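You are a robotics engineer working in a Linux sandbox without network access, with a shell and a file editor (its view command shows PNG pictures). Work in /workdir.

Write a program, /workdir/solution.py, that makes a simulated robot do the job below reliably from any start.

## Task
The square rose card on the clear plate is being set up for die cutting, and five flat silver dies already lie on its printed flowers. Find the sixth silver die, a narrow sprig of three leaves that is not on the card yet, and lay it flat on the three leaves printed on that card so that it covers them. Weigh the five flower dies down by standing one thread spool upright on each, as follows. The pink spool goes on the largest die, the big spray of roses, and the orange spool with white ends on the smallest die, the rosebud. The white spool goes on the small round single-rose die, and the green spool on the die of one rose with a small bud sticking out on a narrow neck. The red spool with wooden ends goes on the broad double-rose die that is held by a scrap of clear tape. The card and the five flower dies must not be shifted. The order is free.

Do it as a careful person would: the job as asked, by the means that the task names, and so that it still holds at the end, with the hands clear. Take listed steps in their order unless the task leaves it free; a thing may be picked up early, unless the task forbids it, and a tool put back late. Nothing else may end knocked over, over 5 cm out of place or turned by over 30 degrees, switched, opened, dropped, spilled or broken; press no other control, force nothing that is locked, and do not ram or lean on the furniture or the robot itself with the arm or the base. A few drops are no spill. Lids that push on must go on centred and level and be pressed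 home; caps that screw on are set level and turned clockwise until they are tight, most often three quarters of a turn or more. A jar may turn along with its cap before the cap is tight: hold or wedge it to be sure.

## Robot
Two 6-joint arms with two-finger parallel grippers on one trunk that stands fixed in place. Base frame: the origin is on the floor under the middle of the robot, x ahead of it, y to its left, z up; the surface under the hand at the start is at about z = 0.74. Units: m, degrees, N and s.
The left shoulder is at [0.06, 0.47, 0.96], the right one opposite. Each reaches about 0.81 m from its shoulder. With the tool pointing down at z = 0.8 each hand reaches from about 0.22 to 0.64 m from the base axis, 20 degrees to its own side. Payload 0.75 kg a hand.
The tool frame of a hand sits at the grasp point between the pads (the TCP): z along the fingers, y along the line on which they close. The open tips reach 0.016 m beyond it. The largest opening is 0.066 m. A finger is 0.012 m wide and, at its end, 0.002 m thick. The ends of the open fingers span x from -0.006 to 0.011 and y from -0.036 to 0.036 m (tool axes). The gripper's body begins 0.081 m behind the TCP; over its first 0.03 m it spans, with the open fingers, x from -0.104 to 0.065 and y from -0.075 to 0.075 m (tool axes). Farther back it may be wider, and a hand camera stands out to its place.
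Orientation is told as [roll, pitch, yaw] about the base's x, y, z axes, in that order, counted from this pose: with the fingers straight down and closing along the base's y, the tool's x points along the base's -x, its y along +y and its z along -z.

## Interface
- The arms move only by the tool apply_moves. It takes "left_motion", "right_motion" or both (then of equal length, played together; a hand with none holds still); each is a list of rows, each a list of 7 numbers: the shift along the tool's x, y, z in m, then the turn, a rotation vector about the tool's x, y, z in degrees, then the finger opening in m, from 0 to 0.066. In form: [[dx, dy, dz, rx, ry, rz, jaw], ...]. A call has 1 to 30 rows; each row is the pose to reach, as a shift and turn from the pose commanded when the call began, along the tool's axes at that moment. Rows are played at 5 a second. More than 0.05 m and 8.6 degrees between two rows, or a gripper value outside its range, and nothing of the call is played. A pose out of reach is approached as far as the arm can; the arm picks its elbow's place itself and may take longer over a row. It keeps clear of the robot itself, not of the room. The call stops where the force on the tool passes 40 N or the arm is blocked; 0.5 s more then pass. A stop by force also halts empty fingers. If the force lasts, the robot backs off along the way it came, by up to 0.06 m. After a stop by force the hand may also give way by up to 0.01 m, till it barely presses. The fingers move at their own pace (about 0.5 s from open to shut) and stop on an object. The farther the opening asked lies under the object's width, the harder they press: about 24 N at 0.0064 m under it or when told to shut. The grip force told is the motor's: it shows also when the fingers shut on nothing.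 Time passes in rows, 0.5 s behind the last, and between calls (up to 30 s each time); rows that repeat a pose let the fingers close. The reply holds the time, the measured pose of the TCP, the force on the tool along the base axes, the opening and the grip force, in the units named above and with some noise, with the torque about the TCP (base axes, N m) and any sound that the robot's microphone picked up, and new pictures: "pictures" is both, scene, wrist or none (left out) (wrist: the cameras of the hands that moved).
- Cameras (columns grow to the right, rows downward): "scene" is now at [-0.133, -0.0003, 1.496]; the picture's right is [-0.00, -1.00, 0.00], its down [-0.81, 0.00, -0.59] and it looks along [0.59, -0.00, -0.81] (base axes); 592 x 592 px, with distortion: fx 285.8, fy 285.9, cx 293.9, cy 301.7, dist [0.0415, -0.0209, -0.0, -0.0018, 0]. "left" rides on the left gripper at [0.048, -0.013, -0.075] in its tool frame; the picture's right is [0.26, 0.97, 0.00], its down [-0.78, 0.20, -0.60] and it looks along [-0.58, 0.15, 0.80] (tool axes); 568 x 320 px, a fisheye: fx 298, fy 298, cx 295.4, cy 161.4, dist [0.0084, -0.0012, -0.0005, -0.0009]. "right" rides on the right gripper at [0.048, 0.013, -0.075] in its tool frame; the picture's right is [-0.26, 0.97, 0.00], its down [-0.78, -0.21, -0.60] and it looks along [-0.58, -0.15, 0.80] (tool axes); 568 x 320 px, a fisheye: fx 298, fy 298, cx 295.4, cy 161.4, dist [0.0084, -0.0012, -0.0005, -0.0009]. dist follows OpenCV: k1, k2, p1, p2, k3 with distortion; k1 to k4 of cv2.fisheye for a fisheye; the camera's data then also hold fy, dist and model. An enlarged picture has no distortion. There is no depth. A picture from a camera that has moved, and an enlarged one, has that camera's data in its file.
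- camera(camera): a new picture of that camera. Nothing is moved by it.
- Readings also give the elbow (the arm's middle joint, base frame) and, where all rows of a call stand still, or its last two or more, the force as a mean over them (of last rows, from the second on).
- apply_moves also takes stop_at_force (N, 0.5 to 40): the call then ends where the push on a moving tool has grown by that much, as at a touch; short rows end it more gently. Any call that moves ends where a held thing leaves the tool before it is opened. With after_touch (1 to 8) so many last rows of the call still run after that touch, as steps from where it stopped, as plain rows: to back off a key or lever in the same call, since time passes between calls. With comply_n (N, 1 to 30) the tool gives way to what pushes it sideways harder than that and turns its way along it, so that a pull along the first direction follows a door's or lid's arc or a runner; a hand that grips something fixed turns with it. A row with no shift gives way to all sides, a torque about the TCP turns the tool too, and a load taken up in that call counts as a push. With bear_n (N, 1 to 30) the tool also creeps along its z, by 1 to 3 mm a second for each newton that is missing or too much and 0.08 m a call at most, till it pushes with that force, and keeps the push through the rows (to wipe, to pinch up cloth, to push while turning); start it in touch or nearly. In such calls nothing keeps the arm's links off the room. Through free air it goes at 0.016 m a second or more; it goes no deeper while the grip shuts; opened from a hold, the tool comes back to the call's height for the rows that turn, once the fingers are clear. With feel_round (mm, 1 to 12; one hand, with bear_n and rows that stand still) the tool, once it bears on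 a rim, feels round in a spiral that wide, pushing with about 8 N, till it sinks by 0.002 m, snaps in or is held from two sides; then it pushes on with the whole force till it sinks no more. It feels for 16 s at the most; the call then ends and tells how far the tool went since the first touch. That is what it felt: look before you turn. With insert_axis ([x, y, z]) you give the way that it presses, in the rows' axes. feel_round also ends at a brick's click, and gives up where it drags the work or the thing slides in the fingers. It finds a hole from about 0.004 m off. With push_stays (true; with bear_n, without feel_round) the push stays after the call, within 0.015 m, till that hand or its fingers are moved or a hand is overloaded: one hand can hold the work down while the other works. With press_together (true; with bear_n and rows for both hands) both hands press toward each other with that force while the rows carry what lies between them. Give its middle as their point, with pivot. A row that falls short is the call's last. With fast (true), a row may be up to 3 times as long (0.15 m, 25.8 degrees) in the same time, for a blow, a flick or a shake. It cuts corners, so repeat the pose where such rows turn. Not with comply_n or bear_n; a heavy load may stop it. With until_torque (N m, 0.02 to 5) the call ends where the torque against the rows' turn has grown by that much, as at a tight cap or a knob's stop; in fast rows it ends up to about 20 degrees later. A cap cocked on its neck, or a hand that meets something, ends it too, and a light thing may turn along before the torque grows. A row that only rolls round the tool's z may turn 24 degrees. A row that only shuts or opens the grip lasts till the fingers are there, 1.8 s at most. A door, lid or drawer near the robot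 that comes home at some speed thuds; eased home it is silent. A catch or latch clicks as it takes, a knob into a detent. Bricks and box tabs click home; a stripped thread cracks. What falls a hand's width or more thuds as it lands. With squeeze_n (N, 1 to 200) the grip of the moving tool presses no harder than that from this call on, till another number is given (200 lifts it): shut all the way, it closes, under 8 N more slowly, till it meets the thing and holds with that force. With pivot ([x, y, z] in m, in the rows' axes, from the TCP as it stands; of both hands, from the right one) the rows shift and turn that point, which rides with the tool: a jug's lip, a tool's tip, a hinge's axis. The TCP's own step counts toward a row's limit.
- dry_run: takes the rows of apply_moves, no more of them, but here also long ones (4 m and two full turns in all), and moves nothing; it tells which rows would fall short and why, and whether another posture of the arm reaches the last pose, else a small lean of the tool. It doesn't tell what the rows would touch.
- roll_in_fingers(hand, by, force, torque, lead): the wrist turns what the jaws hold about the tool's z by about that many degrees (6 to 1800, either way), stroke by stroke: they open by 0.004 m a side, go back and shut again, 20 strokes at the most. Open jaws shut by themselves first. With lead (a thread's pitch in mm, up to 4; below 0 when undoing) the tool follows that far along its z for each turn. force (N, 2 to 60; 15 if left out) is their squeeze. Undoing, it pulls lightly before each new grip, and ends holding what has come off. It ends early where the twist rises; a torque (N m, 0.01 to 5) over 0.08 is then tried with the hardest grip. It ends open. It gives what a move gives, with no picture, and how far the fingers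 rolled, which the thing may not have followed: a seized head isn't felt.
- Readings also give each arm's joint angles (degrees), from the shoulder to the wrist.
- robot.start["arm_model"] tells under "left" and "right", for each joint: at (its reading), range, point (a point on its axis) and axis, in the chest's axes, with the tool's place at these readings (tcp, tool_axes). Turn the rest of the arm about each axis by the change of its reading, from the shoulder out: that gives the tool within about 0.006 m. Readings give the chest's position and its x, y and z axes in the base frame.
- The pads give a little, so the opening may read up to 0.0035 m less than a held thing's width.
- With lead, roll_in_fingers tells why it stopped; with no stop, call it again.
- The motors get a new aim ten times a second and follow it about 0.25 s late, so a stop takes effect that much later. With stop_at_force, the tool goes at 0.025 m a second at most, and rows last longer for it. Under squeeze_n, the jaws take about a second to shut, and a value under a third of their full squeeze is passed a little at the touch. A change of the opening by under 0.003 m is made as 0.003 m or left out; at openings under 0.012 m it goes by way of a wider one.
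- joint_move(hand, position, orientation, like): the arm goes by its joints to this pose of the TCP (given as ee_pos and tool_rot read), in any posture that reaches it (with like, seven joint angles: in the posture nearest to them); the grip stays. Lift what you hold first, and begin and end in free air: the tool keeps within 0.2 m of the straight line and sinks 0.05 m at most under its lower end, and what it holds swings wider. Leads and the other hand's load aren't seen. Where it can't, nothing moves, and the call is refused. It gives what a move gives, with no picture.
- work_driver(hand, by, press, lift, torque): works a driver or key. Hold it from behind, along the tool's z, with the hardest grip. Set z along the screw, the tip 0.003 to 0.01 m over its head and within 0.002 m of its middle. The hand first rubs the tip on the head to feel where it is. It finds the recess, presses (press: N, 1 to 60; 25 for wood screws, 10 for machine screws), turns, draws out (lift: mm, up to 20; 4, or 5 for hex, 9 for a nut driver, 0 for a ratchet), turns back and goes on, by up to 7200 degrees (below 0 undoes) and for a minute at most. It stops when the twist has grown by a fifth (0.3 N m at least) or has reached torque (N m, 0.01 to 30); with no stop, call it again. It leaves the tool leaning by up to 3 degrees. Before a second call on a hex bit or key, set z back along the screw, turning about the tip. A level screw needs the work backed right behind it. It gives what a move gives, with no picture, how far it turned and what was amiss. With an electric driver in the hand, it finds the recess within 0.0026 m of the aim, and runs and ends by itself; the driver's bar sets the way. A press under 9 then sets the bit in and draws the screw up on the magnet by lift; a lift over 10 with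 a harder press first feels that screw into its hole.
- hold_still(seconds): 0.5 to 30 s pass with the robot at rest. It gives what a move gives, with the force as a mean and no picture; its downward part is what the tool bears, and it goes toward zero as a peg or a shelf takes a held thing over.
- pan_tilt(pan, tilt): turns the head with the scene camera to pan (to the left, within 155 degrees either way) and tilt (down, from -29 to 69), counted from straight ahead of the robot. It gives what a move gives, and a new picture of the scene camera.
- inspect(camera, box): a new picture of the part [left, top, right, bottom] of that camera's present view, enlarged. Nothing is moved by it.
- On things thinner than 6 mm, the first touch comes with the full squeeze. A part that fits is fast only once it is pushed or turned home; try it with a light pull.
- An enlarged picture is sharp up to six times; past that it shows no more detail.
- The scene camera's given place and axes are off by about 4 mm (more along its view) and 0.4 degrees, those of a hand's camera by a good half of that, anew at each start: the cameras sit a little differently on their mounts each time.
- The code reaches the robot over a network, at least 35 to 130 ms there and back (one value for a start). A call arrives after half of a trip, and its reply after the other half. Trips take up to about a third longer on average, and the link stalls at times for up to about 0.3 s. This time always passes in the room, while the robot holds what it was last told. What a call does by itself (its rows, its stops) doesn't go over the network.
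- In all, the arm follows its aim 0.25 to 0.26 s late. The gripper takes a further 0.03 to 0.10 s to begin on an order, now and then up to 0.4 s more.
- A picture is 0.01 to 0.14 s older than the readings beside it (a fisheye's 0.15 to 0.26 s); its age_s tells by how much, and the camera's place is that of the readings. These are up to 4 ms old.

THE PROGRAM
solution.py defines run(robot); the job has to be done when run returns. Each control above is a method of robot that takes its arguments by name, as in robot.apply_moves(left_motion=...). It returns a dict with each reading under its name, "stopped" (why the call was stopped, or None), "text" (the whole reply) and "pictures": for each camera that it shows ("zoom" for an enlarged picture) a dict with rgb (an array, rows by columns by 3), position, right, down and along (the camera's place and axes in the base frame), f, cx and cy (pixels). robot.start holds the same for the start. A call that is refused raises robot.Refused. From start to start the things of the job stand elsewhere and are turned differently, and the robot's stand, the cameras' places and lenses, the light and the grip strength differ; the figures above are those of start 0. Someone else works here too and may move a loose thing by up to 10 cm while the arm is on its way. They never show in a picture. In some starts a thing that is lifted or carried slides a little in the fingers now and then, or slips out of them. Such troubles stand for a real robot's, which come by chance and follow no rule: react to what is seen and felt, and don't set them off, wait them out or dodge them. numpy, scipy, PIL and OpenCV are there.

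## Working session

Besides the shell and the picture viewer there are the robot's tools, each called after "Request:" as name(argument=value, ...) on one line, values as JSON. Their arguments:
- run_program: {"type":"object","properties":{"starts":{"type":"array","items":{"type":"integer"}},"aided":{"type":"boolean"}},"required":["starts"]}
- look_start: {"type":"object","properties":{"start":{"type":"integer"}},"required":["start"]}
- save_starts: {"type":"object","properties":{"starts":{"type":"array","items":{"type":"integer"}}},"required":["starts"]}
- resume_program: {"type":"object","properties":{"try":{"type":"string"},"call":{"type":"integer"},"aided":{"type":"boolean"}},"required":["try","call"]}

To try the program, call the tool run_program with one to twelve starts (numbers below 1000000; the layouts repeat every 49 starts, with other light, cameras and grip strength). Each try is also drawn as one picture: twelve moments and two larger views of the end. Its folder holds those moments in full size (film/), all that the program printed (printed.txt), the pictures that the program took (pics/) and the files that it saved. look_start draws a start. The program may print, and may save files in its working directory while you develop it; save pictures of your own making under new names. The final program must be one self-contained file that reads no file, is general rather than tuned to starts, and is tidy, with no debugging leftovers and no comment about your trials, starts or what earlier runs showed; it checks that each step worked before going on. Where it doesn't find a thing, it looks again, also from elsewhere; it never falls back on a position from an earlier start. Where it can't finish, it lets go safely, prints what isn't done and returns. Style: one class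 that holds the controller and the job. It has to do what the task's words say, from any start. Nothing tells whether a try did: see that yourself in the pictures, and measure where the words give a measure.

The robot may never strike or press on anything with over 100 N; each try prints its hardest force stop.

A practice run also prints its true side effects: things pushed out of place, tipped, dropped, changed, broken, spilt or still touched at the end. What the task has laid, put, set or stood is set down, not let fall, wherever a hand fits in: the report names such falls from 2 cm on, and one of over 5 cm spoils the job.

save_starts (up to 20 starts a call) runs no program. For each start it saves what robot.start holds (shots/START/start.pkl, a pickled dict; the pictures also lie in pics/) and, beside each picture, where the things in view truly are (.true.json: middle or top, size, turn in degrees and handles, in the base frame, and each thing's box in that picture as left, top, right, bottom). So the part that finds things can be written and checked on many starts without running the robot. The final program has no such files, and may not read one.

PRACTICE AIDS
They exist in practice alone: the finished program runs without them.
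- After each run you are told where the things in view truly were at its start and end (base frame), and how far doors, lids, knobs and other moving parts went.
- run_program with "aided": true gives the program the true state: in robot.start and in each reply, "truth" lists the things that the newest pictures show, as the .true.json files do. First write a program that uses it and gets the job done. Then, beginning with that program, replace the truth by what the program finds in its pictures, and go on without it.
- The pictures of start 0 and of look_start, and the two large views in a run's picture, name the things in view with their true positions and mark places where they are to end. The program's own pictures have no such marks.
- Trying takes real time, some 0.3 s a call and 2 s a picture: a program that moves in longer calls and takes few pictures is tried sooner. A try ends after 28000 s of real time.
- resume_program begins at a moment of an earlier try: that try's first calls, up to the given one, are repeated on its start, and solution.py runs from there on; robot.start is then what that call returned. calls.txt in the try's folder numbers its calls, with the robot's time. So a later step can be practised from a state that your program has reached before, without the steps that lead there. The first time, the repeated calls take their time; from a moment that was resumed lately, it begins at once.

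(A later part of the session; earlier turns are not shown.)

```bash
cd /workdir && cat src/30_vision.py src/40_room.py
```

```text
# ---------------------------------------------------------------- pictures and outline models
# A model maps the thing's pose in the camera to edge points, their tangents and their kinds.

EDGE, TO_PINK, TO_LIGHT, COLOUR = range(4)
PINKNESS = np.float32([0.5, -1, 0.5])


def camera_pose(picture):
    return frame(picture["position"], np.array([picture["right"], picture["down"], picture["along"]]).T)


def pixels(picture, points):
    """Where points given in the camera's frame show in the picture."""
    x, y, z = np.moveaxis(points, -1, 0)
    k = picture.get("dist")
    if picture.get("model") == "fisheye":
        radius = np.maximum(np.hypot(x, y), 1e-9)
        angle = np.arctan2(radius, z)
        scale = angle * np.polyval([*k[::-1], 1], angle ** 2) / radius
        x, y = x * scale, y * scale
    else:
        x, y = x / np.maximum(z, 1e-3), y / np.maximum(z, 1e-3)
        if k is not None:
            r2 = x * x + y * y
            scale = 1 + r2 * (k[0] + r2 * (k[1] + r2 * k[4]))
            x, y = (x * scale + 2 * k[2] * x * y + k[3] * (r2 + 2 * x * x),
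                    y * scale + 2 * k[3] * x * y + k[2] * (r2 + 2 * y * y))
    return np.stack([picture["cx"] + picture["f"] * x, picture["cy"] + picture.get("fy", picture["f"]) * y], -1)


def sample(image, where):
    return cv2.remap(image, np.ascontiguousarray(where, np.float32), None, cv2.INTER_LINEAR)


def make_view(picture, camera):
    """A picture with its camera's pose and the channels in which edges are sought."""
    rgb = cv2.GaussianBlur(picture["rgb"].astype(np.float32), (0, 0), 0.8)
    log = np.log(rgb + 0.08 * np.percentile(rgb.max(2), 85) + 1)
    return SimpleNamespace(picture=picture, camera=camera, rgb=rgb, log=log, light=log.mean(2),
                           pink=log @ PINKNESS,
                           free=np.ones(rgb.shape[:2], np.uint8), fields={})


def hide(view, points, margin=3):
    """Leave out of the view whatever the hull of these world points covers."""
    local = apply(inv(view.camera), points)
    if local[:, 2].min() > 0.005:
        hull = cv2.convexHull(np.int32(np.clip(pixels(view.picture, local), -9999, 9999)))
        cv2.fillConvexPoly(view.free, hull, 0)
        cv2.polylines(view.free, [hull], True, 0, 2 * margin + 1)
        view.fields.clear()


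def gradients(image):
    return (np.atleast_3d(cv2.Sobel(image, cv2.CV_32F, *d, scale=1 / 8)) for d in ((1, 0), (0, 1)))


def edge_lines(image, floor):
    """Each pixel's edge direction with its angle doubled, fading below the contrast `floor`."""
    gx, gy = gradients(image)
    return np.dstack([(gx * gx - gy * gy).mean(2), 2 * (gx * gy).mean(2)]) / (
        (gx * gx + gy * gy).mean(2, keepdims=True) + floor ** 2)


def doubled(normals):
    return np.stack([normals[..., 0] ** 2 - normals[..., 1] ** 2, 2 * normals[..., 0] * normals[..., 1]], -1)


def edge_field(view, kind, blur):
    """Edge directions (doubled where the side does not matter), spread over `blur` pixels."""
    if (kind, blur) not in view.fields:
        if blur:
            field = cv2.GaussianBlur(edge_field(view, kind, 0), (0, 0), blur) * np.hypot(blur, 1.2) / 1.2
        elif kind in (EDGE, COLOUR):
            field = edge_lines(view.light if kind == EDGE else view.log, 0.02) * view.free[..., None]
        else:
            field = np.dstack([*gradients(cv2.GaussianBlur(view.pink, (0, 0), 0.8) if kind == TO_PINK else view.light)])
            size = norm(field, axis=2, keepdims=True)
            field = field * view.free[..., None] * size / (size ** 2 + 0.04 ** 2)
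        view.fields[kind, blur] = field.astype(np.float32)
    return view.fields[kind, blur]


def project_edges(view, pose, points, tangents):
    """Pixels, unit normals and pixels per metre of edge points of a thing at `pose` in the camera."""
    local = apply(pose, points)
    where = pixels(view.picture, local)
    along = (pixels(view.picture, local + 1e-4 * tangents @ pose[:3, :3].T) - where) / 1e-4
    scale = np.maximum(norm(along, axis=-1), 1e-6)
    return where, np.stack([along[..., 1], -along[..., 0]], -1) / scale[..., None], scale


def pixel_jacobian(view, pose, points, where):
    return np.stack([(pixels(view.picture, apply(pose @ twist(step), points)) - where) / 1e-4
                     for step in 1e-4 * np.eye(6)], -1)


def edge_score(view, where, normals, kinds, blur):
    """Mean agreement with the picture's edges of each row of placed edge points."""
    total = 0
    for kind in set(kinds):
        chosen = kinds == kind
        wanted = doubled(normals[chosen]) if kind in (EDGE, COLOUR) else normals[chosen]
        total = total + (sample(edge_field(view, kind, blur), where[:, chosen]) * wanted).sum((1, 2))
    return total / len(kinds)


def is_free(view, where, border=4):
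    height, width = view.free.shape
    inside = np.all((where > border) & (where < [width - 1 - border, height - 1 - border]), -1)
    column, row = np.clip(np.round(where), 0, [width - 1, height - 1]).astype(int).T
    return inside & (view.free[row, column] > 0)


def search(view, pose, model, cov, count=300, tries=900):
    """The twist within `cov` that best lays the model on the edges, by sampling from coarse to fine."""
    random = np.random.default_rng(0)
    points, tangents, kinds = model(pose)
    where, _, scale = project_edges(view, pose, points, tangents)
    weight = np.minimum(scale, 2 * np.median(scale)) * np.where(is_free(view, where, -10), 1, 0.02)
    chosen = np.searchsorted(np.cumsum(weight) / weight.sum(), (np.arange(count) + 0.5) / count)
    points, tangents, kinds = points[chosen], tangents[chosen], kinds[chosen]
    mean, scatter, precision = np.zeros(6), cov, inv(cov)
    for blur in (8, 6, 4, 3, 2, 1.3):
        anchor = mean
        where, normals, _ = project_edges(view, pose @ twist(anchor), points, tangents)
        slope = pixel_jacobian(view, pose @ twist(anchor), points, where).reshape(-1, 6)
        for _ in range(2):
            guesses = random.standard_normal((tries, 6)) @ np.linalg.cholesky(scatter).T + mean
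            guesses[0] = mean
            placed = where + ((guesses - anchor) @ slope.T).reshape(tries, -1, 2)
            score = 400 * edge_score(view, placed, normals, kinds, blur) - (guesses @ precision * guesses).sum(1)
            best = guesses[np.argsort(-score)[:tries // 25]]
            mean, scatter = best[:tries // 80].mean(0), 1.6 * np.cov(best.T) + 0.06 * scatter
    return mean


def nearest_edges(view, where, normals, kinds, reach):
    """Offset along each normal to the strongest edge within reach, and that edge's strength."""
    steps = np.arange(-reach - 3, reach + 3.01, 0.5)
    line = where[:, None] + steps[None, :, None] * normals[:, None]
    side = np.c_[-normals[:, 1], normals[:, 0]][:, None]
    colour = sum(sample(view.log, line + k * side) for k in (-1, 0, 1)) / 3
    light, rise = colour.mean(2), (colour[:, 8:-4] - colour[:, 4:-8]) / 2
    groove = np.maximum(light[:, 9:-3] + light[:, 3:-9] - 2 * light[:, 6:-6], 0) * 0.58
    strength = np.choose(kinds[:, None], [np.hypot(rise.mean(2), groove), rise @ PINKNESS, rise.mean(2),
                                          norm(rise, axis=2) / np.sqrt(3)])
    peak = np.clip(strength.argmax(1), 1, strength.shape[1] - 2)
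    before, at, after = (strength[np.arange(len(peak)), peak + k] for k in (-1, 0, 1))
    offset = steps[6:-6][peak] + 0.25 * np.clip((before - after) / np.minimum(before + after - 2 * at, -1e-9), -1, 1)
    return offset, np.where((at >= before) & (at >= after) & (at > 0.008), at, 0)


def fit(view, guess, model, cov):
    """Fit a model whose world pose is about `guess`, within the covariance `cov` of its own twist.

    Gives the pose, the twist to it, the picture's information on that twist, and the share and
    number of visible edge points that lie on an edge.
    """
    start, precision = inv(view.camera) @ guess, inv(cov)
    shift = search(view, start, model, cov)
    for reach in (4, 3, 2, 2):
        pose = start @ twist(shift)
        points, tangents, kinds = model(pose)
        where, normals, scale = project_edges(view, pose, points, tangents)
        seen = is_free(view, where)
        if seen.sum() < 10:
            return SimpleNamespace(pose=guess, twist=np.zeros(6), info=np.zeros((6, 6)), share=0.0, count=0)
        points, kinds, where, normals, scale = (a[seen] for a in (points, kinds, where, normals, scale))
        offset, strength = nearest_edges(view, where, normals, kinds, reach)
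        slope = np.einsum("ni,nij->nj", normals, pixel_jacobian(view, pose, points, where))
        trust = strength ** 2 / (strength ** 2 + 0.02 ** 2) * np.minimum(1, scale / np.median(scale))
        trust *= min(1, 60 / max(trust.sum(), 1)) / 0.5 ** 2
        step = np.zeros(6)
        for _ in range(6):
            miss = offset - slope @ step
            weight = trust / (1 + (miss / (0.35 * reach)) ** 2) ** 2
            info = slope.T @ (slope * weight[:, None])
            step = np.linalg.solve(info + precision, slope.T @ (weight * offset) - precision @ shift)
        shift = twist_of(twist(shift) @ twist(step))
    good = (strength > 0) & (np.abs(miss) < 1)
    return SimpleNamespace(pose=guess @ twist(shift), twist=shift, info=info, share=good.mean(), count=good.sum())


def from_above(view, centre, xs, ys):
    """A level grid round `centre`, the colours that the view shows there, and where these can be used."""
    grid = np.dstack([*np.meshgrid(xs, ys), np.zeros((len(ys), len(xs)))]) + centre
    local = apply(inv(view.camera), grid)
    where = pixels(view.picture, local)
    usable = cv2.erode(np.uint8(sample(view.free, where) * (local[..., 2] > 0.02)), np.ones((5, 5)))
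    return grid, sample(view.log, where), usable


def match(view, centre, reach, model, attitudes=(FACE_UP,), step=0.001, count=1):
    """The best places for a model's flat outline on the level plane through `centre`, as (score, pose)."""
    points, tangents, _ = model(frame([0, 0, 1], FINGERS_DOWN))
    radius = int(norm(points[:, :2], axis=1).max() / step) + 2
    ticks = np.arange(-(reach // step) - radius, reach // step + radius + 1) * step
    grid, colours, usable = from_above(view, centre, ticks, ticks)
    lines = edge_lines(cv2.GaussianBlur(colours, (0, 0), 0.7), 0.025) * usable[..., None]
    lines = cv2.GaussianBlur(np.float32(lines), (0, 0), 0.9)
    scores = []
    for axes in attitudes:
        column, row = np.round(points @ axes.T / step + radius).astype(int).T[:2]
        kernel = np.zeros((2 * radius + 1, 2 * radius + 1, 2), np.float32)
        np.add.at(kernel, (row, column), -doubled(tangents @ axes.T) / len(points))
        scores.append(cv2.matchTemplate(lines, kernel, cv2.TM_CCORR))
    best, found = np.max(scores, 0), []
    for _ in range(count):
        row, column = np.unravel_index(best.argmax(), best.shape)
        axes = attitudes[np.argmax([score[row, column] for score in scores])]
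        found.append((best[row, column], frame(grid[row + radius, column + radius], axes)))
        cv2.circle(best, (int(column), int(row)), radius, -1, -1)
    return found


def plate_model(parts, spacing):
    """Flat shapes given as (polygon, kind, thickness). An edge that faces the camera shows its wall."""
    rows = []
    for polygon, kind, thickness in parts:
        for a, b in zip(polygon, np.roll(polygon, -1, 0)):
            count = max(1, round(norm(b - a) / spacing))
            rows += [[*(a + (b - a) * (k + 0.5) / count), thickness, *((a - b) / norm(b - a)), 0, kind]
                     for k in range(count)]
    points, tangents, kinds = np.split(np.array(rows), [3, 6], 1)

    def model(pose):
        facing = np.cross(tangents, inv(pose)[:3, 3] - points)[:, 2] > 0
        return points * np.where(facing[:, None], [1, 1, 0.5], 1), tangents, kinds.ravel().astype(int)
    return model


def circle(radius, count=48):
    angle = (np.arange(count) + 0.5) * 2 * np.pi / count
    return radius * np.c_[np.cos(angle), np.sin(angle)]


def spool_model(pose):
    """The rims and flanks of a spool, whose origin is the middle of its foot, that the camera can see."""
    eye = inv(pose)[:3, 3]
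    ring, side, parts = circle(1), eye[:2] / norm(eye[:2]), []
    for index, (radius, height) in enumerate(SPOOL_RIMS):
        near = (ring, ring[::2], ring[ring @ eye[:2] > radius])[min(index, 2)]
        parts.append(np.c_[radius * near, np.full(len(near), height), near[:, 1], -near[:, 0], 0 * near[:, 0]])
    toward = min(THREAD_RADIUS / norm(eye[:2]), 1)
    for sign in (-1, 1):
        flank = THREAD_RADIUS * (toward * side + sign * np.sqrt(1 - toward ** 2) * side[::-1] * [-1, 1])
        parts.append([[*flank, height, 0, 0, 1] for height in np.linspace(0.009, 0.035, 16)])
    points, tangents = np.hsplit(np.vstack(parts), 2)
    shown = spool_shows(eye, points)
    return points[shown], tangents[shown], np.full(shown.sum(), COLOUR)


def spool_shows(eye, points):
    """Whether points on a spool are clear of its top flange as seen from `eye`."""
    under = SPOOL_RIMS[2][1]
    crossing = points + (eye - points) * ((under - points[:, 2]) / (eye[2] - points[:, 2]))[:, None]
    return (points[:, 2] >= under) | (norm(crossing[:, :2], axis=1) > SPOOL_RADIUS + 0.0005)


def spool_tints(view, pose):
    """Log ratios red/green and blue/green of a spool's thread (nan if hidden) and red/blue of its top."""
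    eye, ring = (inv(pose) @ view.camera)[:3, 3], circle(1)
    facing = THREAD_RADIUS * ring[ring @ eye[:2] > 0.6 * norm(eye[:2])]
    thread = np.array([[*point, height] for point in facing for height in np.linspace(0.011, 0.033, 8)])
    colours = []
    for points in (thread[spool_shows(eye, thread)], np.c_[0.009 * ring, np.full(len(ring), SPOOL_HEIGHT)]):
        where = pixels(view.picture, apply(inv(view.camera) @ pose, points))
        where = where[is_free(view, where)]
        colours.append(np.log(np.median(sample(view.rgb, where[None])[0], 0) + 8) if len(where) > 11 else np.full(3, np.nan))
    (red, green, blue), top = colours
    return np.array([red - green, blue - green, top[0] - top[2]])


def finger_corners(opening, side):
    return (FINGER + [0, opening / 2, 0]) * [1, side, 1]


def finger_model(opening):
    points, tangents = [], []
    for side in (-1, 1):
        corners = finger_corners(opening, side)
        for a, b, count, end in zip(corners, corners[1:], (14, 8, 20), (0.06, 0.15, 0.06)):
            points.append(np.linspace(a + end * (b - a), b - end * (b - a), count))
            tangents.append(np.tile(side * (a - b) / norm(b - a), (count, 1)))
    points, tangents = np.vstack(points), np.vstack(tangents)
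    return lambda pose: (points, tangents, np.full(len(points), TO_LIGHT))


CARD_BORDER = CARD_HALF * np.array([[1, 1], [-1, 1], [-1, -1], [1, -1]])
CARD_PARTS = [(CARD_BORDER, TO_PINK, 0)] + [(die, EDGE, DIE_THICK) for die in FLOWER_DIES.values()]
CARD_MODEL = plate_model(CARD_PARTS + [(leaf, EDGE, 0) for leaf in PRINTED_LEAVES], 0.0015)
LEAF_MODEL = plate_model([(LEAF_DIE, EDGE, DIE_THICK)], 0.0007)
LID_MODEL = plate_model([(circle(LID_RADIUS, 120), COLOUR, 0)], 0.002)
SPOOL_TOP_MODEL = plate_model([(circle(radius), COLOUR, 0) for radius, _ in SPOOL_RIMS[:2]], 0.002)


# ---------------------------------------------------------------- room for the hand

def hand_points(opening):
    """Points on the fingers, the gripper's body and the camera, in the tool frame."""
    points = [[x, y, -0.081] for x in np.linspace(-0.104, 0.065, 6) for y in np.linspace(-0.075, 0.075, 7)]
    points += [[0.06, y, -0.068] for y in (-0.03, -0.01, 0.01, 0.03)]
    for back in (0, 0.012, 0.024, 0.04, 0.058, 0.078):
        for x in np.linspace(-0.001 - 0.36 * back, 0.009 + 0.17 * back, 3):
            for y in (0, min(0.002 + 0.53 * back, 0.042)):
                points += [[x, side * (opening / 2 + y), 0.017 - back] for side in (-1, 1)]
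    return np.array(points)


def spool_points(pose):
    return apply(pose, [[*point, height] for point in circle(SPOOL_RADIUS, 12) for height in (0, SPOOL_HEIGHT)])


def leaf_points(pose=np.eye(4)):
    return apply(pose, np.c_[LEAF_DIE, np.zeros(len(LEAF_DIE))])


def clearance(poses, points, obstacles):
    """How near the tool's points come to the robot's platform and to posts given as (x, y, radius, top)."""
    placed = np.vstack([apply(pose, points) for pose in poses])
    least = np.maximum(placed[:, 0] - PLATFORM_X, placed[:, 2] - PLATFORM_Z).min()
    for x, y, radius, top in obstacles:
        least = min(least, np.maximum(np.hypot(placed[:, 0] - x, placed[:, 1] - y) - radius, placed[:, 2] - top).min())
    return least


def along(way, spacing):
    """Poses at about this spacing on the straight lines through the poses of a way."""
    poses = [way[0]]
    for start, goal in zip(way, way[1:]):
        step = gap(goal, start)
        count = int(max(norm(step[:3]), 0.1 * norm(step[3:])) / spacing) + 1
        poses += [nudged(start, step * (k + 1) / count) for k in range(count)]
    return poses


def free_ways(start, goal, points, obstacles, rises=()):
    """Ways to the goal on which the points keep clear: straight, then round, then over the obstacles."""
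    wanted = min(0.012, clearance([start, goal], points, obstacles) - 0.001)
    step, ticks, ways = gap(goal, start), np.arange(-0.18, 0.181, 0.02), [([goal], 0)]
    for via in np.dstack(np.meshgrid(ticks, ticks)).reshape(-1, 2) + (start[:2, 3] + goal[:2, 3]) / 2:
        before, after = norm(via - start[:2, 3]), norm(via - goal[:2, 3])
        axes = nudged(start, step * before / (before + after))[:3, :3]
        ways.append(([frame([*via, max(start[2, 3], goal[2, 3])], axes), goal], before + after))
    ways += [([raised(start, rise), raised(goal, rise), goal], 1 + rise) for rise in rises]
    for way, _ in sorted(ways, key=lambda entry: entry[1]):
        if clearance(along([start, *way], 0.01), points, obstacles) >= wanted:
            yield way


def backed(pose, distance):
    return pose @ frame([0, 0, -distance])


def overhead(pose):
    """The pose drawn back along the fingers till it is above everything on the table."""
    return backed(pose, max(CLEAR_Z - pose[2, 3], 0) / max(-pose[2, 2], 0.6))


def spool_hold(lean):
    """An upright spool's pose in the frame of a tool that leans so. Its x is the tool's heading."""
    return inv(hand_pose(SPOOL_MIDDLE, 0, lean, SPOOL_HOLD))


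def leaf_in(view, middle, reach, heights, count=1):
    """The best fit of the leaf die, with either face up, that the view has on these levels."""
    guesses = [guess for height in heights for face in (FACE_UP, FACE_DOWN)
               for _, guess in match(view, [*middle[:2], height], reach, LEAF_MODEL, turns(5, face), 0.0012, count)]
    cov = spread([0.002, 0.002, 0.0015], [0.01, 0.01, 0.05])
    return max((fit(view, guess, LEAF_MODEL, cov) for guess in guesses), key=lambda found: found.count)


def on_lid(leaf):
    return leaf[2, 3] > LID_Z - 0.02


def leaf_miss(pose, goal):
    """How far the leaf die's outline lies from its goal at the worst, seen from above."""
    return norm(leaf_points(pose)[:, :2] - leaf_points(goal)[:, :2], axis=1).max()
```

```bash
cd /workdir && cat src/50_ctrl.py src/55_look.py
```

```text
class Trouble(Exception):
    """A step did not work."""


class DieSetter:
    """The arms' controller and the job."""

    def __init__(self, robot):
        self.robot = robot
        self.readings = robot.start
        self.arms = {hand: self.make_arm(hand) for hand in HANDS}
        self.scene = robot.start["pictures"]["scene"]
        self.scene_fix = np.eye(4)
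        self.card = self.jar = None
        self.spools = {}
        self.leaf_laid = False

    # ------------------------------------------------------------ arm model

    def make_arm(self, hand):
        start = self.robot.start
        model = start["arm_model"][hand]
        chest = frame(start["chest position"], np.array(start["chest axes"]).T)
        axes = np.array(model["axis"])[JOINTS] @ chest[:3, :3].T
        tool = chest @ frame(model["tcp"], Rotation.from_matrix(np.array(model["tool_axes"]).T).as_matrix())
        points = apply(chest, np.array(model["point"])[JOINTS])
        # How the tool lies off its reading: joint zeros, wrist sag, tool twist, base twist, a local rest.
        deviations = np.r_[0.012, 0.003, 0.01, 0.03, 0.028, 0.02, 0.033, [0.0025] * 3, [0.003] * 3,
                           0.008, 0.008, 0.003, [0.01] * 3, [0.0014] * 3, [0.003] * 3]
        return SimpleNamespace(
            zero=rad(model["at"])[JOINTS], limits=rad(model["range"])[JOINTS], points=points,
            axes=axes / norm(axes, axis=1, keepdims=True), tool=tool, shoulder=points[1],
            command=self.read_pose(hand), aim_known=False, opening=OPEN, calibrated=False, taken_at=None,
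            mount=inv(self.read_pose(hand)) @ camera_pose(start["pictures"][hand]),
            error=np.zeros(25), cov=np.diag(deviations ** 2), local=np.diag(deviations[19:] ** 2),
            fixed_at=rad(model["at"])[JOINTS])

    def forward(self, hand, joints):
        """The tool's pose as it would be read at these joint angles, and its Jacobian."""
        arm, pose, axes, points = self.arms[hand], np.eye(4), [], []
        for axis, point, angle in zip(arm.axes, arm.points, joints - arm.zero):
            axes.append(pose[:3, :3] @ axis)
            points.append(apply(pose, point))
            rotation = turn(axis * angle)
            pose = pose @ frame(point - rotation @ point, rotation)
        pose = pose @ arm.tool
        return pose, np.vstack([np.cross(axes, pose[:3, 3] - np.array(points)).T, np.transpose(axes)])

    def error_terms(self, hand, joints):
        """The read pose, its Jacobian, and the map from the error's parameters to the tool's true nudge."""
        pose, jacobian = self.forward(hand, joints)
        kept = np.exp(-0.5 * (norm(joints - self.arms[hand].fixed_at) / 0.3) ** 2)
        terms = np.c_[jacobian, -jacobian[:, 4] * jacobian[2, 4], np.kron(np.eye(2), pose[:3, :3]),
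                      adjoint(frame([0.5, 0, TABLE_Z] - pose[:3, 3])), kept * np.eye(6)]
        return pose, jacobian, terms

    def solve(self, hand, goal, joints, true=True):
        """Joint angles near `joints` that truly give the goal (or read as it), or come nearest to it."""
        arm, weights = self.arms[hand], np.repeat([1, WRIST_TO_TCP], 3)
        for _ in range(30):
            pose, jacobian, terms = self.error_terms(hand, joints)
            miss = gap(goal, nudged(pose, terms @ arm.error * true)) * weights
            if norm(miss) < 2e-5:
                break
            jacobian = jacobian * weights[:, None]
            step = np.linalg.solve(jacobian.T @ jacobian + 1e-5 * np.eye(6), jacobian.T @ miss)
            joints = np.clip(joints + step * min(1, 0.4 / np.abs(step).max()), *arm.limits.T)
            joints[2] = max(joints[2], rad(16))
        return joints

    def read_pose(self, hand):
        axes = Rotation.from_euler("xyz", self.readings[hand + "_tool_rot"], degrees=True).as_matrix()
        return frame(self.readings[hand + "_ee_pos"], axes @ FINGERS_DOWN)

    def joints(self, hand):
        return self.solve(hand, self.read_pose(hand), rad(self.readings[hand + "_joint angles"])[JOINTS], true=False)

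    def tool(self, hand):
        """The best estimate of where the tool truly is."""
        return nudged(self.read_pose(hand), self.error_terms(hand, self.joints(hand))[2] @ self.arms[hand].error)

    def strain(self, hand, pose):
        """How awkward a pose is for the arm: up to about 1 is easy."""
        out = pose[:3, 3] - WRIST_TO_TCP * pose[:3, 2] - self.arms[hand].shoulder
        span, azimuth = norm(out), np.arctan2(out[1], out[0])
        if not 0.2 < span < WRIST_REACH:
            return IMPOSSIBLE
        droop = np.arccos((span ** 2 + FOREARM ** 2 - UPPER_ARM ** 2) / (2 * span * FOREARM)) - np.arcsin(out[2] / span)
        along, aside, up = pose[:3, 2] @ turn([0, 0, azimuth]) @ turn([0, droop, 0])
        bend, roll, spin = np.arccos(along), np.arctan2(aside, -up), wrap(heading_of(pose) - azimuth)
        if not rad(24) < bend < rad(118) or abs(roll) > rad(75) or abs(spin) > rad(140):
            return IMPOSSIBLE
        stretch = 0.13 / (1 - (span / (UPPER_ARM + FOREARM)) ** 2)
        return (roll / 0.7) ** 2 + (spin / 1.1) ** 2 + stretch ** 2 + (rad(24) / bend) ** 4

    def outward(self, hand, point):
        out = np.asarray(point)[:2] - self.arms[hand].shoulder[:2]
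        return np.arctan2(out[1], out[0])

    # ------------------------------------------------------------ moving

    def friction_band(self, hand, joints):
        """How far a joint's aim must lie from it to keep it moving backward (row 0) or forward (row 1)."""
        pose = self.forward(hand, joints)[0]
        lever = norm((pose[:3, 3] - WRIST_TO_TCP * pose[:3, 2] - self.arms[hand].shoulder)[:2]) - 0.38
        return rad([[-0.14, -2.1 - 3.6 * lever, -0.85, -0.13, -0.2, -0.17],
                    [0.15, 0.02 - 2.7 * lever, 0.02, 0.13, 0.18, 0.2]])

    def play(self, hand, aims, **options):
        """Send poses as rows, in as many calls as they need."""
        arm = self.arms[hand]
        poses, last = [], arm.command
        for aim in aims:
            step = gap(aim, last)
            count = int(max(norm(step[:3]) / 0.045, norm(step[3:]) / rad(8))) + 1
            poses += [nudged(last, step * (k + 1) / count) for k in range(count)]
            last = aim
        for first in range(0, len(poses), 30):
            steps = [twist_of(inv(arm.command) @ pose) for pose in poses[first:first + 30]]
            rows = [[*map(float, step[:3]), *map(float, np.degrees(step[3:])), arm.opening] for step in steps]
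            self.readings = self.robot.apply_moves(**{hand + "_motion": rows}, **options)
            arm.command = poses[first:first + 30][-1]
            if self.readings["stopped"]:
                arm.command, arm.aim_known = self.read_pose(hand), False
                raise Trouble(f"the {hand} arm was stopped: {self.readings['stopped']}")

    def move(self, hand, *goals, speed=0.12, rest=1, **options):
        """Take the tool through true poses in straight lines, aiming past each joint's sag and friction."""
        arm = self.arms[hand]
        joints = began = self.joints(hand)
        lead = self.solve(hand, arm.command, joints, true=False) - joints
        here, path = self.tool(hand), []
        for goal in goals:
            step = gap(goal, here)
            if goal is not goals[-1] and norm(step) < 0.002:
                continue
            count = int(max(norm(step[:3]), norm(step[3:]) * 0.2) / (speed * 0.2)) + 1
            shares = np.arange(1, count + 1) / count
            if goal is goals[-1] and count > 1:
                shares = 1 - np.linspace(1, 0, count + 3)[1:] ** 1.6
            for share in shares:
                joints = self.solve(hand, nudged(here, step * share), joints)
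                path.append(joints)
            here = goal
        pose, _, terms = self.error_terms(hand, joints)
        if norm(gap(here, nudged(pose, terms @ arm.error))[:3]) > 0.003:
            raise Trouble(f"the {hand} arm cannot reach {np.round(here[:3, 3], 3)}")
        aims, last = [], began
        for joints in path:
            moving = np.abs(joints - last) > rad(0.03)
            side = (joints > last).astype(int)
            lead = np.where(moving, self.friction_band(hand, joints)[side, range(6)], lead)
            if not aims:
                aims.append(self.forward(hand, last + lead)[0])
            aims.append(self.forward(hand, joints + lead)[0])
            last = np.where(moving, joints, last)
        self.play(hand, aims + aims[-1:] * rest, **options)

    def settle(self, hand, goal, across, upright, held=(0, 0, 0), tries=4):
        """Trim the tool's point `held` onto its goal, easing each joint up to the edge of its friction."""
        arm = self.arms[hand]
        for _ in range(tries):
            joints, miss = self.joints(hand), gap(goal @ frame(held), self.tool(hand) @ frame(held))
            if norm(miss[:2]) < across and abs(miss[2]) < upright and norm(miss[3:]) < rad(1):
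                return
            pose, jacobian = self.forward(hand, joints)
            weights = np.array([1, 1, across / upright, 0.05, 0.05, 0.05])
            jacobian = weights[:, None] * (adjoint(frame(-pose[:3, :3] @ held)) @ jacobian)
            lead = self.solve(hand, arm.command, joints, true=False) - joints
            back, forth = self.friction_band(hand, joints)
            step = np.linalg.lstsq(jacobian, weights * miss, rcond=None)[0]
            for _ in range(2):
                slack = np.where(step > 0, forth - lead, lead - back).clip(0)
                cost = np.diag((0.03 + 0.08 * slack / (forth - back)) ** 2)
                step = np.linalg.solve(jacobian.T @ jacobian + cost * 0.3, jacobian.T @ (weights * miss))
            margin = rad([0.07, 0.2, 0.3, 0.1, 0.2, 0.15])
            eased = np.where(step > 0, np.maximum(lead, forth - margin), np.minimum(lead, back + margin))
            lead = np.where(np.abs(step) * norm(jacobian, axis=0) > 0.0002, eased, lead)
            self.play(hand, [self.forward(hand, joints + lead + share * step)[0] for share in (0.3, 1, 1)])

    def slope(self, hand, point, height):
        """The shift from a point to `height` up the slope on which no joint has to turn back to come down."""
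        return height * np.array([*-0.45 * turn([0, 0, self.outward(hand, point)])[:2, 0], 1])

    def ease_in(self, hand, goal, held):
        """Bring the tool's point `held` down its slope to the goal by small steps, with no trim at the end."""
        for _ in range(14):
            miss = gap(goal @ frame(held), self.tool(hand) @ frame(held))[:3]
            if miss[2] > -0.001:
                break
            self.play(hand, [frame(miss * min(0.8, 0.002 / -miss[2])) @ self.arms[hand].command] * 2)
        return norm(miss)

    def still_aim(self, hand):
        """The aim that leaves every joint in the middle of its friction, so that the tool keeps still."""
        joints = self.joints(hand)
        return self.forward(hand, joints + self.friction_band(hand, joints).mean(0))[0]

    def reset_aim(self, hand):
        """Rows count from the arm's aim, which is unknown at first and after a stop. A joint move sets it."""
        arm, aim = self.arms[hand], self.still_aim(hand)
        angles = Rotation.from_matrix(aim[:3, :3] @ FINGERS_DOWN).as_euler("xyz", degrees=True)
        self.readings = self.robot.joint_move(hand=hand, position=aim[:3, 3].tolist(), orientation=angles.tolist(),
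                                              like=self.readings[hand + "_joint angles"])
        arm.command, arm.aim_known = aim, True

    def travel(self, hand, goal):
        """Take the hand to a pose by a way that leads over everything."""
        if not self.arms[hand].aim_known:
            self.move(hand, overhead(self.tool(hand)))
            self.reset_aim(hand)
        self.move(hand, overhead(self.tool(hand)), overhead(goal), goal, speed=0.18)

    def park(self, hand):
        """Take the hand clear of the work and out of the scene camera's way."""
        pose = hand_pose([0.32, 0.78 * self.arms[hand].shoulder[1], 1.0], 0.5 * self.outward(hand, [0.32, 0]), 0)
        if norm(gap(pose, self.tool(hand))) > 0.1:
            self.travel(hand, pose)

    def grip(self, hand, opening, rows=4, **options):
        """Open or shut the fingers with the tool held still."""
        self.arms[hand].opening = float(opening)
        self.play(hand, [self.still_aim(hand)] * rows, **options)

    def opening(self, hand):
        return self.readings[hand + "_opening"]

    # ------------------------------------------------------------ seeing

    def zoom(self, camera, point, size, pose):
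        """An enlarged picture, `size` pixels wide, round a world point; `pose` is the camera's."""
        picture = self.robot.start["pictures"][camera]
        height, width = picture["rgb"].shape[:2]
        size = int(min(size, height))
        corner = np.clip(pixels(picture, apply(inv(pose), point)) - size / 2, 0, [width - size, height - size])
        left, top = map(int, corner)
        return self.robot.inspect(camera=camera, box=[left, top, left + size, top + size])["pictures"]["zoom"]

    def scene_view(self, point, width):
        """An enlarged picture of the scene camera that spans about `width` round a point."""
        camera = self.scene_fix @ camera_pose(self.scene)
        picture = self.zoom("scene", point, self.scene["f"] * width / apply(inv(camera), point)[2], camera)
        return make_view(picture, self.scene_fix @ camera_pose(picture))

    def hand_view(self, hand, point=None, size=200, fingers=False):
        """A new picture of the hand's camera, enlarged round a point if one is given."""
        tool = self.tool(hand)
        camera = tool @ self.arms[hand].mount
        whole = point is None
        view = make_view(self.robot.camera(camera=hand)["pictures"][hand] if whole
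                         else self.zoom(hand, point, size, camera), camera)
        for side in () if fingers else (-1, 1):
            outer, near, far, back = finger_corners(self.opening(hand), side)
            wedge = [near, far, near + 3 * (outer - near), far + 1.9 * (back - far), [0.0, side * 0.07, -0.04]]
            hide(view, apply(tool, wedge), 3 if whole else 6)
        return view

    def find_mount(self, hand):
        """Measure where the camera sits from how it sees its own fingers."""
        arm, total, shift = self.arms[hand], np.zeros((6, 6)), np.zeros(6)
        cov = spread(0.004, 0.004)
        for opening in (0.03, OPEN):
            self.grip(hand, opening)
            view = self.hand_view(hand, fingers=True)
            found = fit(view, self.tool(hand), finger_model(self.opening(hand)), cov)
            if found.share > 0.6:
                total += found.info + inv(cov)
                shift += (found.info + inv(cov)) @ found.twist
        if not total.any():
            raise Trouble(f"the {hand} camera does not see its fingers")
        arm.mount = inv(twist(np.linalg.solve(total, shift))) @ arm.mount

    def fix_on_card(self, hand, view, model=CARD_MODEL):
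        """Correct the arm's error model, and the view's camera pose, by the card in the view."""
        arm, joints = self.arms[hand], self.joints(hand)
        kept = np.exp(-0.5 * (norm(joints - arm.fixed_at) / 0.3) ** 2)
        fade = np.r_[np.ones(19), np.full(6, kept)]
        arm.error, arm.cov, arm.fixed_at = arm.error * fade, arm.cov * np.outer(fade, fade), joints
        arm.cov[19:, 19:] += (1 - kept ** 2) * arm.local + spread(0.0002, 0.001)
        terms = adjoint(inv(self.card) @ frame(self.tool(hand)[:3, 3])) @ self.error_terms(hand, joints)[2]
        cov = 3 * terms @ arm.cov @ terms.T
        found = fit(view, self.card, model, cov)
        if found.share < 0.5 or found.count < 80:
            return False
        arm.cov = inv(inv(arm.cov) + terms.T @ found.info @ terms)
        arm.error = arm.error - arm.cov @ terms.T @ (found.info + inv(cov)) @ found.twist
        view.camera = self.tool(hand) @ arm.mount
        return True


    def calibrate(self, hand):
        """Learn, once, where the hand's camera sits and how the arm lies off its readings."""
        arm = self.arms[hand]
        if arm.calibrated:
            return
        fixes = 0
        for aside, lean, distance in ((0, 20, 0.15), (25, 30, 0.12), (-20, 10, 0.17), (0, 35, 0.2)):
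            heading = self.outward(hand, self.card[:3, 3]) + rad(aside) * np.sign(arm.shoulder[1])
            poses = [backed(hand_pose(self.card[:3, 3], heading, rad(lean + more)), distance) for more in range(0, 30, 4)]
            self.travel(hand, next((pose for pose in poses if self.strain(hand, pose) < IMPOSSIBLE), poses[-1]))
            if not arm.calibrated:
                self.find_mount(hand)
                arm.calibrated = True
            fixes += self.fix_on_card(hand, self.card_view(hand))
            if fixes == 2:
                return
        arm.calibrated = False
        raise Trouble(f"the {hand} camera does not see the card")

    def find_card(self):
        """Find the card, and correct the scene camera so that the card lies level at its known height."""
        for hand in HANDS:
            self.park(hand)
        for y in (0, -0.3, 0.3):
            middle = np.array([0.48, y, CARD_Z])
            _, guess = match(self.scene_view(middle, 0.6), middle, 0.2, CARD_MODEL, turns(3), 0.0025)[0]
            view = self.scene_view(guess[:3, 3], 0.32)
            found = max((fit(view, guess @ flat([0, 0, 0], quarter * np.pi / 2), CARD_MODEL,
                             spread([0.004, 0.004, 0.006], [0.007, 0.007, 0.03])) for quarter in range(4)),
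                        key=lambda found: found.count)
            if found.share > 0.55:
                self.card = flat([*found.pose[:2, 3], CARD_Z], yaw_of(found.pose))
                self.scene_fix = self.card @ inv(found.pose)
                return
        raise Trouble("the card is not to be seen")

    def floor(self, point):
        """The height on which a spool would stand at this place."""
        on_card = np.abs(apply(inv(self.card), [*point[:2], CARD_Z])[:2]).max() < CARD_HALF + 0.01
        return CARD_Z + DIE_THICK if on_card else TABLE_Z

    def spools_in(self, view, middle, reach):
        """The foot and the tints of each upright spool that the view shows."""
        found = []
        for score, top in match(view, [*middle[:2], TABLE_Z + 0.044], reach, SPOOL_TOP_MODEL, count=7):
            if score > 0.45:
                eye, height = view.camera[:3, 3], self.floor(top[:3, 3])
                foot = eye + (top[:3, 3] - eye) * (height + 0.042 - eye[2]) / (top[2, 3] - eye[2]) - [0, 0, 0.042]
                spool = fit(view, flat(foot), spool_model, spread([0.002, 0.002, 0.0007], 0.004))
                if spool.share > 0.5:
                    found.append((np.array([*spool.pose[:2, 3], height]), spool_tints(view, spool.pose)))
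        return found

    def survey(self):
        """Find the spools and tell them apart; look farther out, then with the hands, for any that is missing."""
        found = []
        for look in self.looks(TABLE_Z):
            for foot, tints in self.spools_in(*look):
                if not np.isnan(tints).any() and all(norm(foot - other) > 0.02 for other, _ in found):
                    found.append((foot, tints))
            unlike = np.array([[norm(tints - usual) for _, tints in found] for _, usual in SPOOLS.values()])
            self.spools = {list(SPOOLS)[row]: found[column][0]
                           for row, column in zip(*linear_sum_assignment(unlike ** 2)) if unlike[row, column] < 0.5}
            if len(self.spools) == len(SPOOLS):
                break

    def looks(self, height):
        """Views of the table as (view, middle, reach), the likeliest first."""
        for hand in HANDS:
            self.park(hand)
        for x, y in ((0.42, -0.17), (0.42, 0.19), (0.7, 0), (0.42, -0.55), (0.42, 0.55)):
            middle = np.array([x, y, height])
            yield self.scene_view(middle, 0.52), middle, 0.24
        for hand in HANDS:
            self.calibrate(hand)
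            for x, y in ((0.32, 0.1), (0.45, 0.25)):
                middle = np.array([x, y * np.sign(self.arms[hand].shoulder[1]), height])
                self.travel(hand, backed(hand_pose(middle, self.outward(hand, middle), rad(15)), 0.17))
                yield self.hand_view(hand), middle, 0.15
            self.park(hand)

    def obstacles(self, but=None):
        posts = [(*foot[:2], SPOOL_RADIUS, foot[2] + SPOOL_HEIGHT) for name, foot in self.spools.items() if name != but]
        return posts if self.jar is None else posts + [(*self.jar[:2], JAR_RADIUS, LID_Z)]

    def card_view(self, hand, *hidden):
        """A whole picture of the hand's camera with the spools and other given things left out."""
        view = self.hand_view(hand)
        for points in [spool_points(flat(foot)) for foot in self.spools.values()] + list(hidden):
            hide(view, points)
        return view
```

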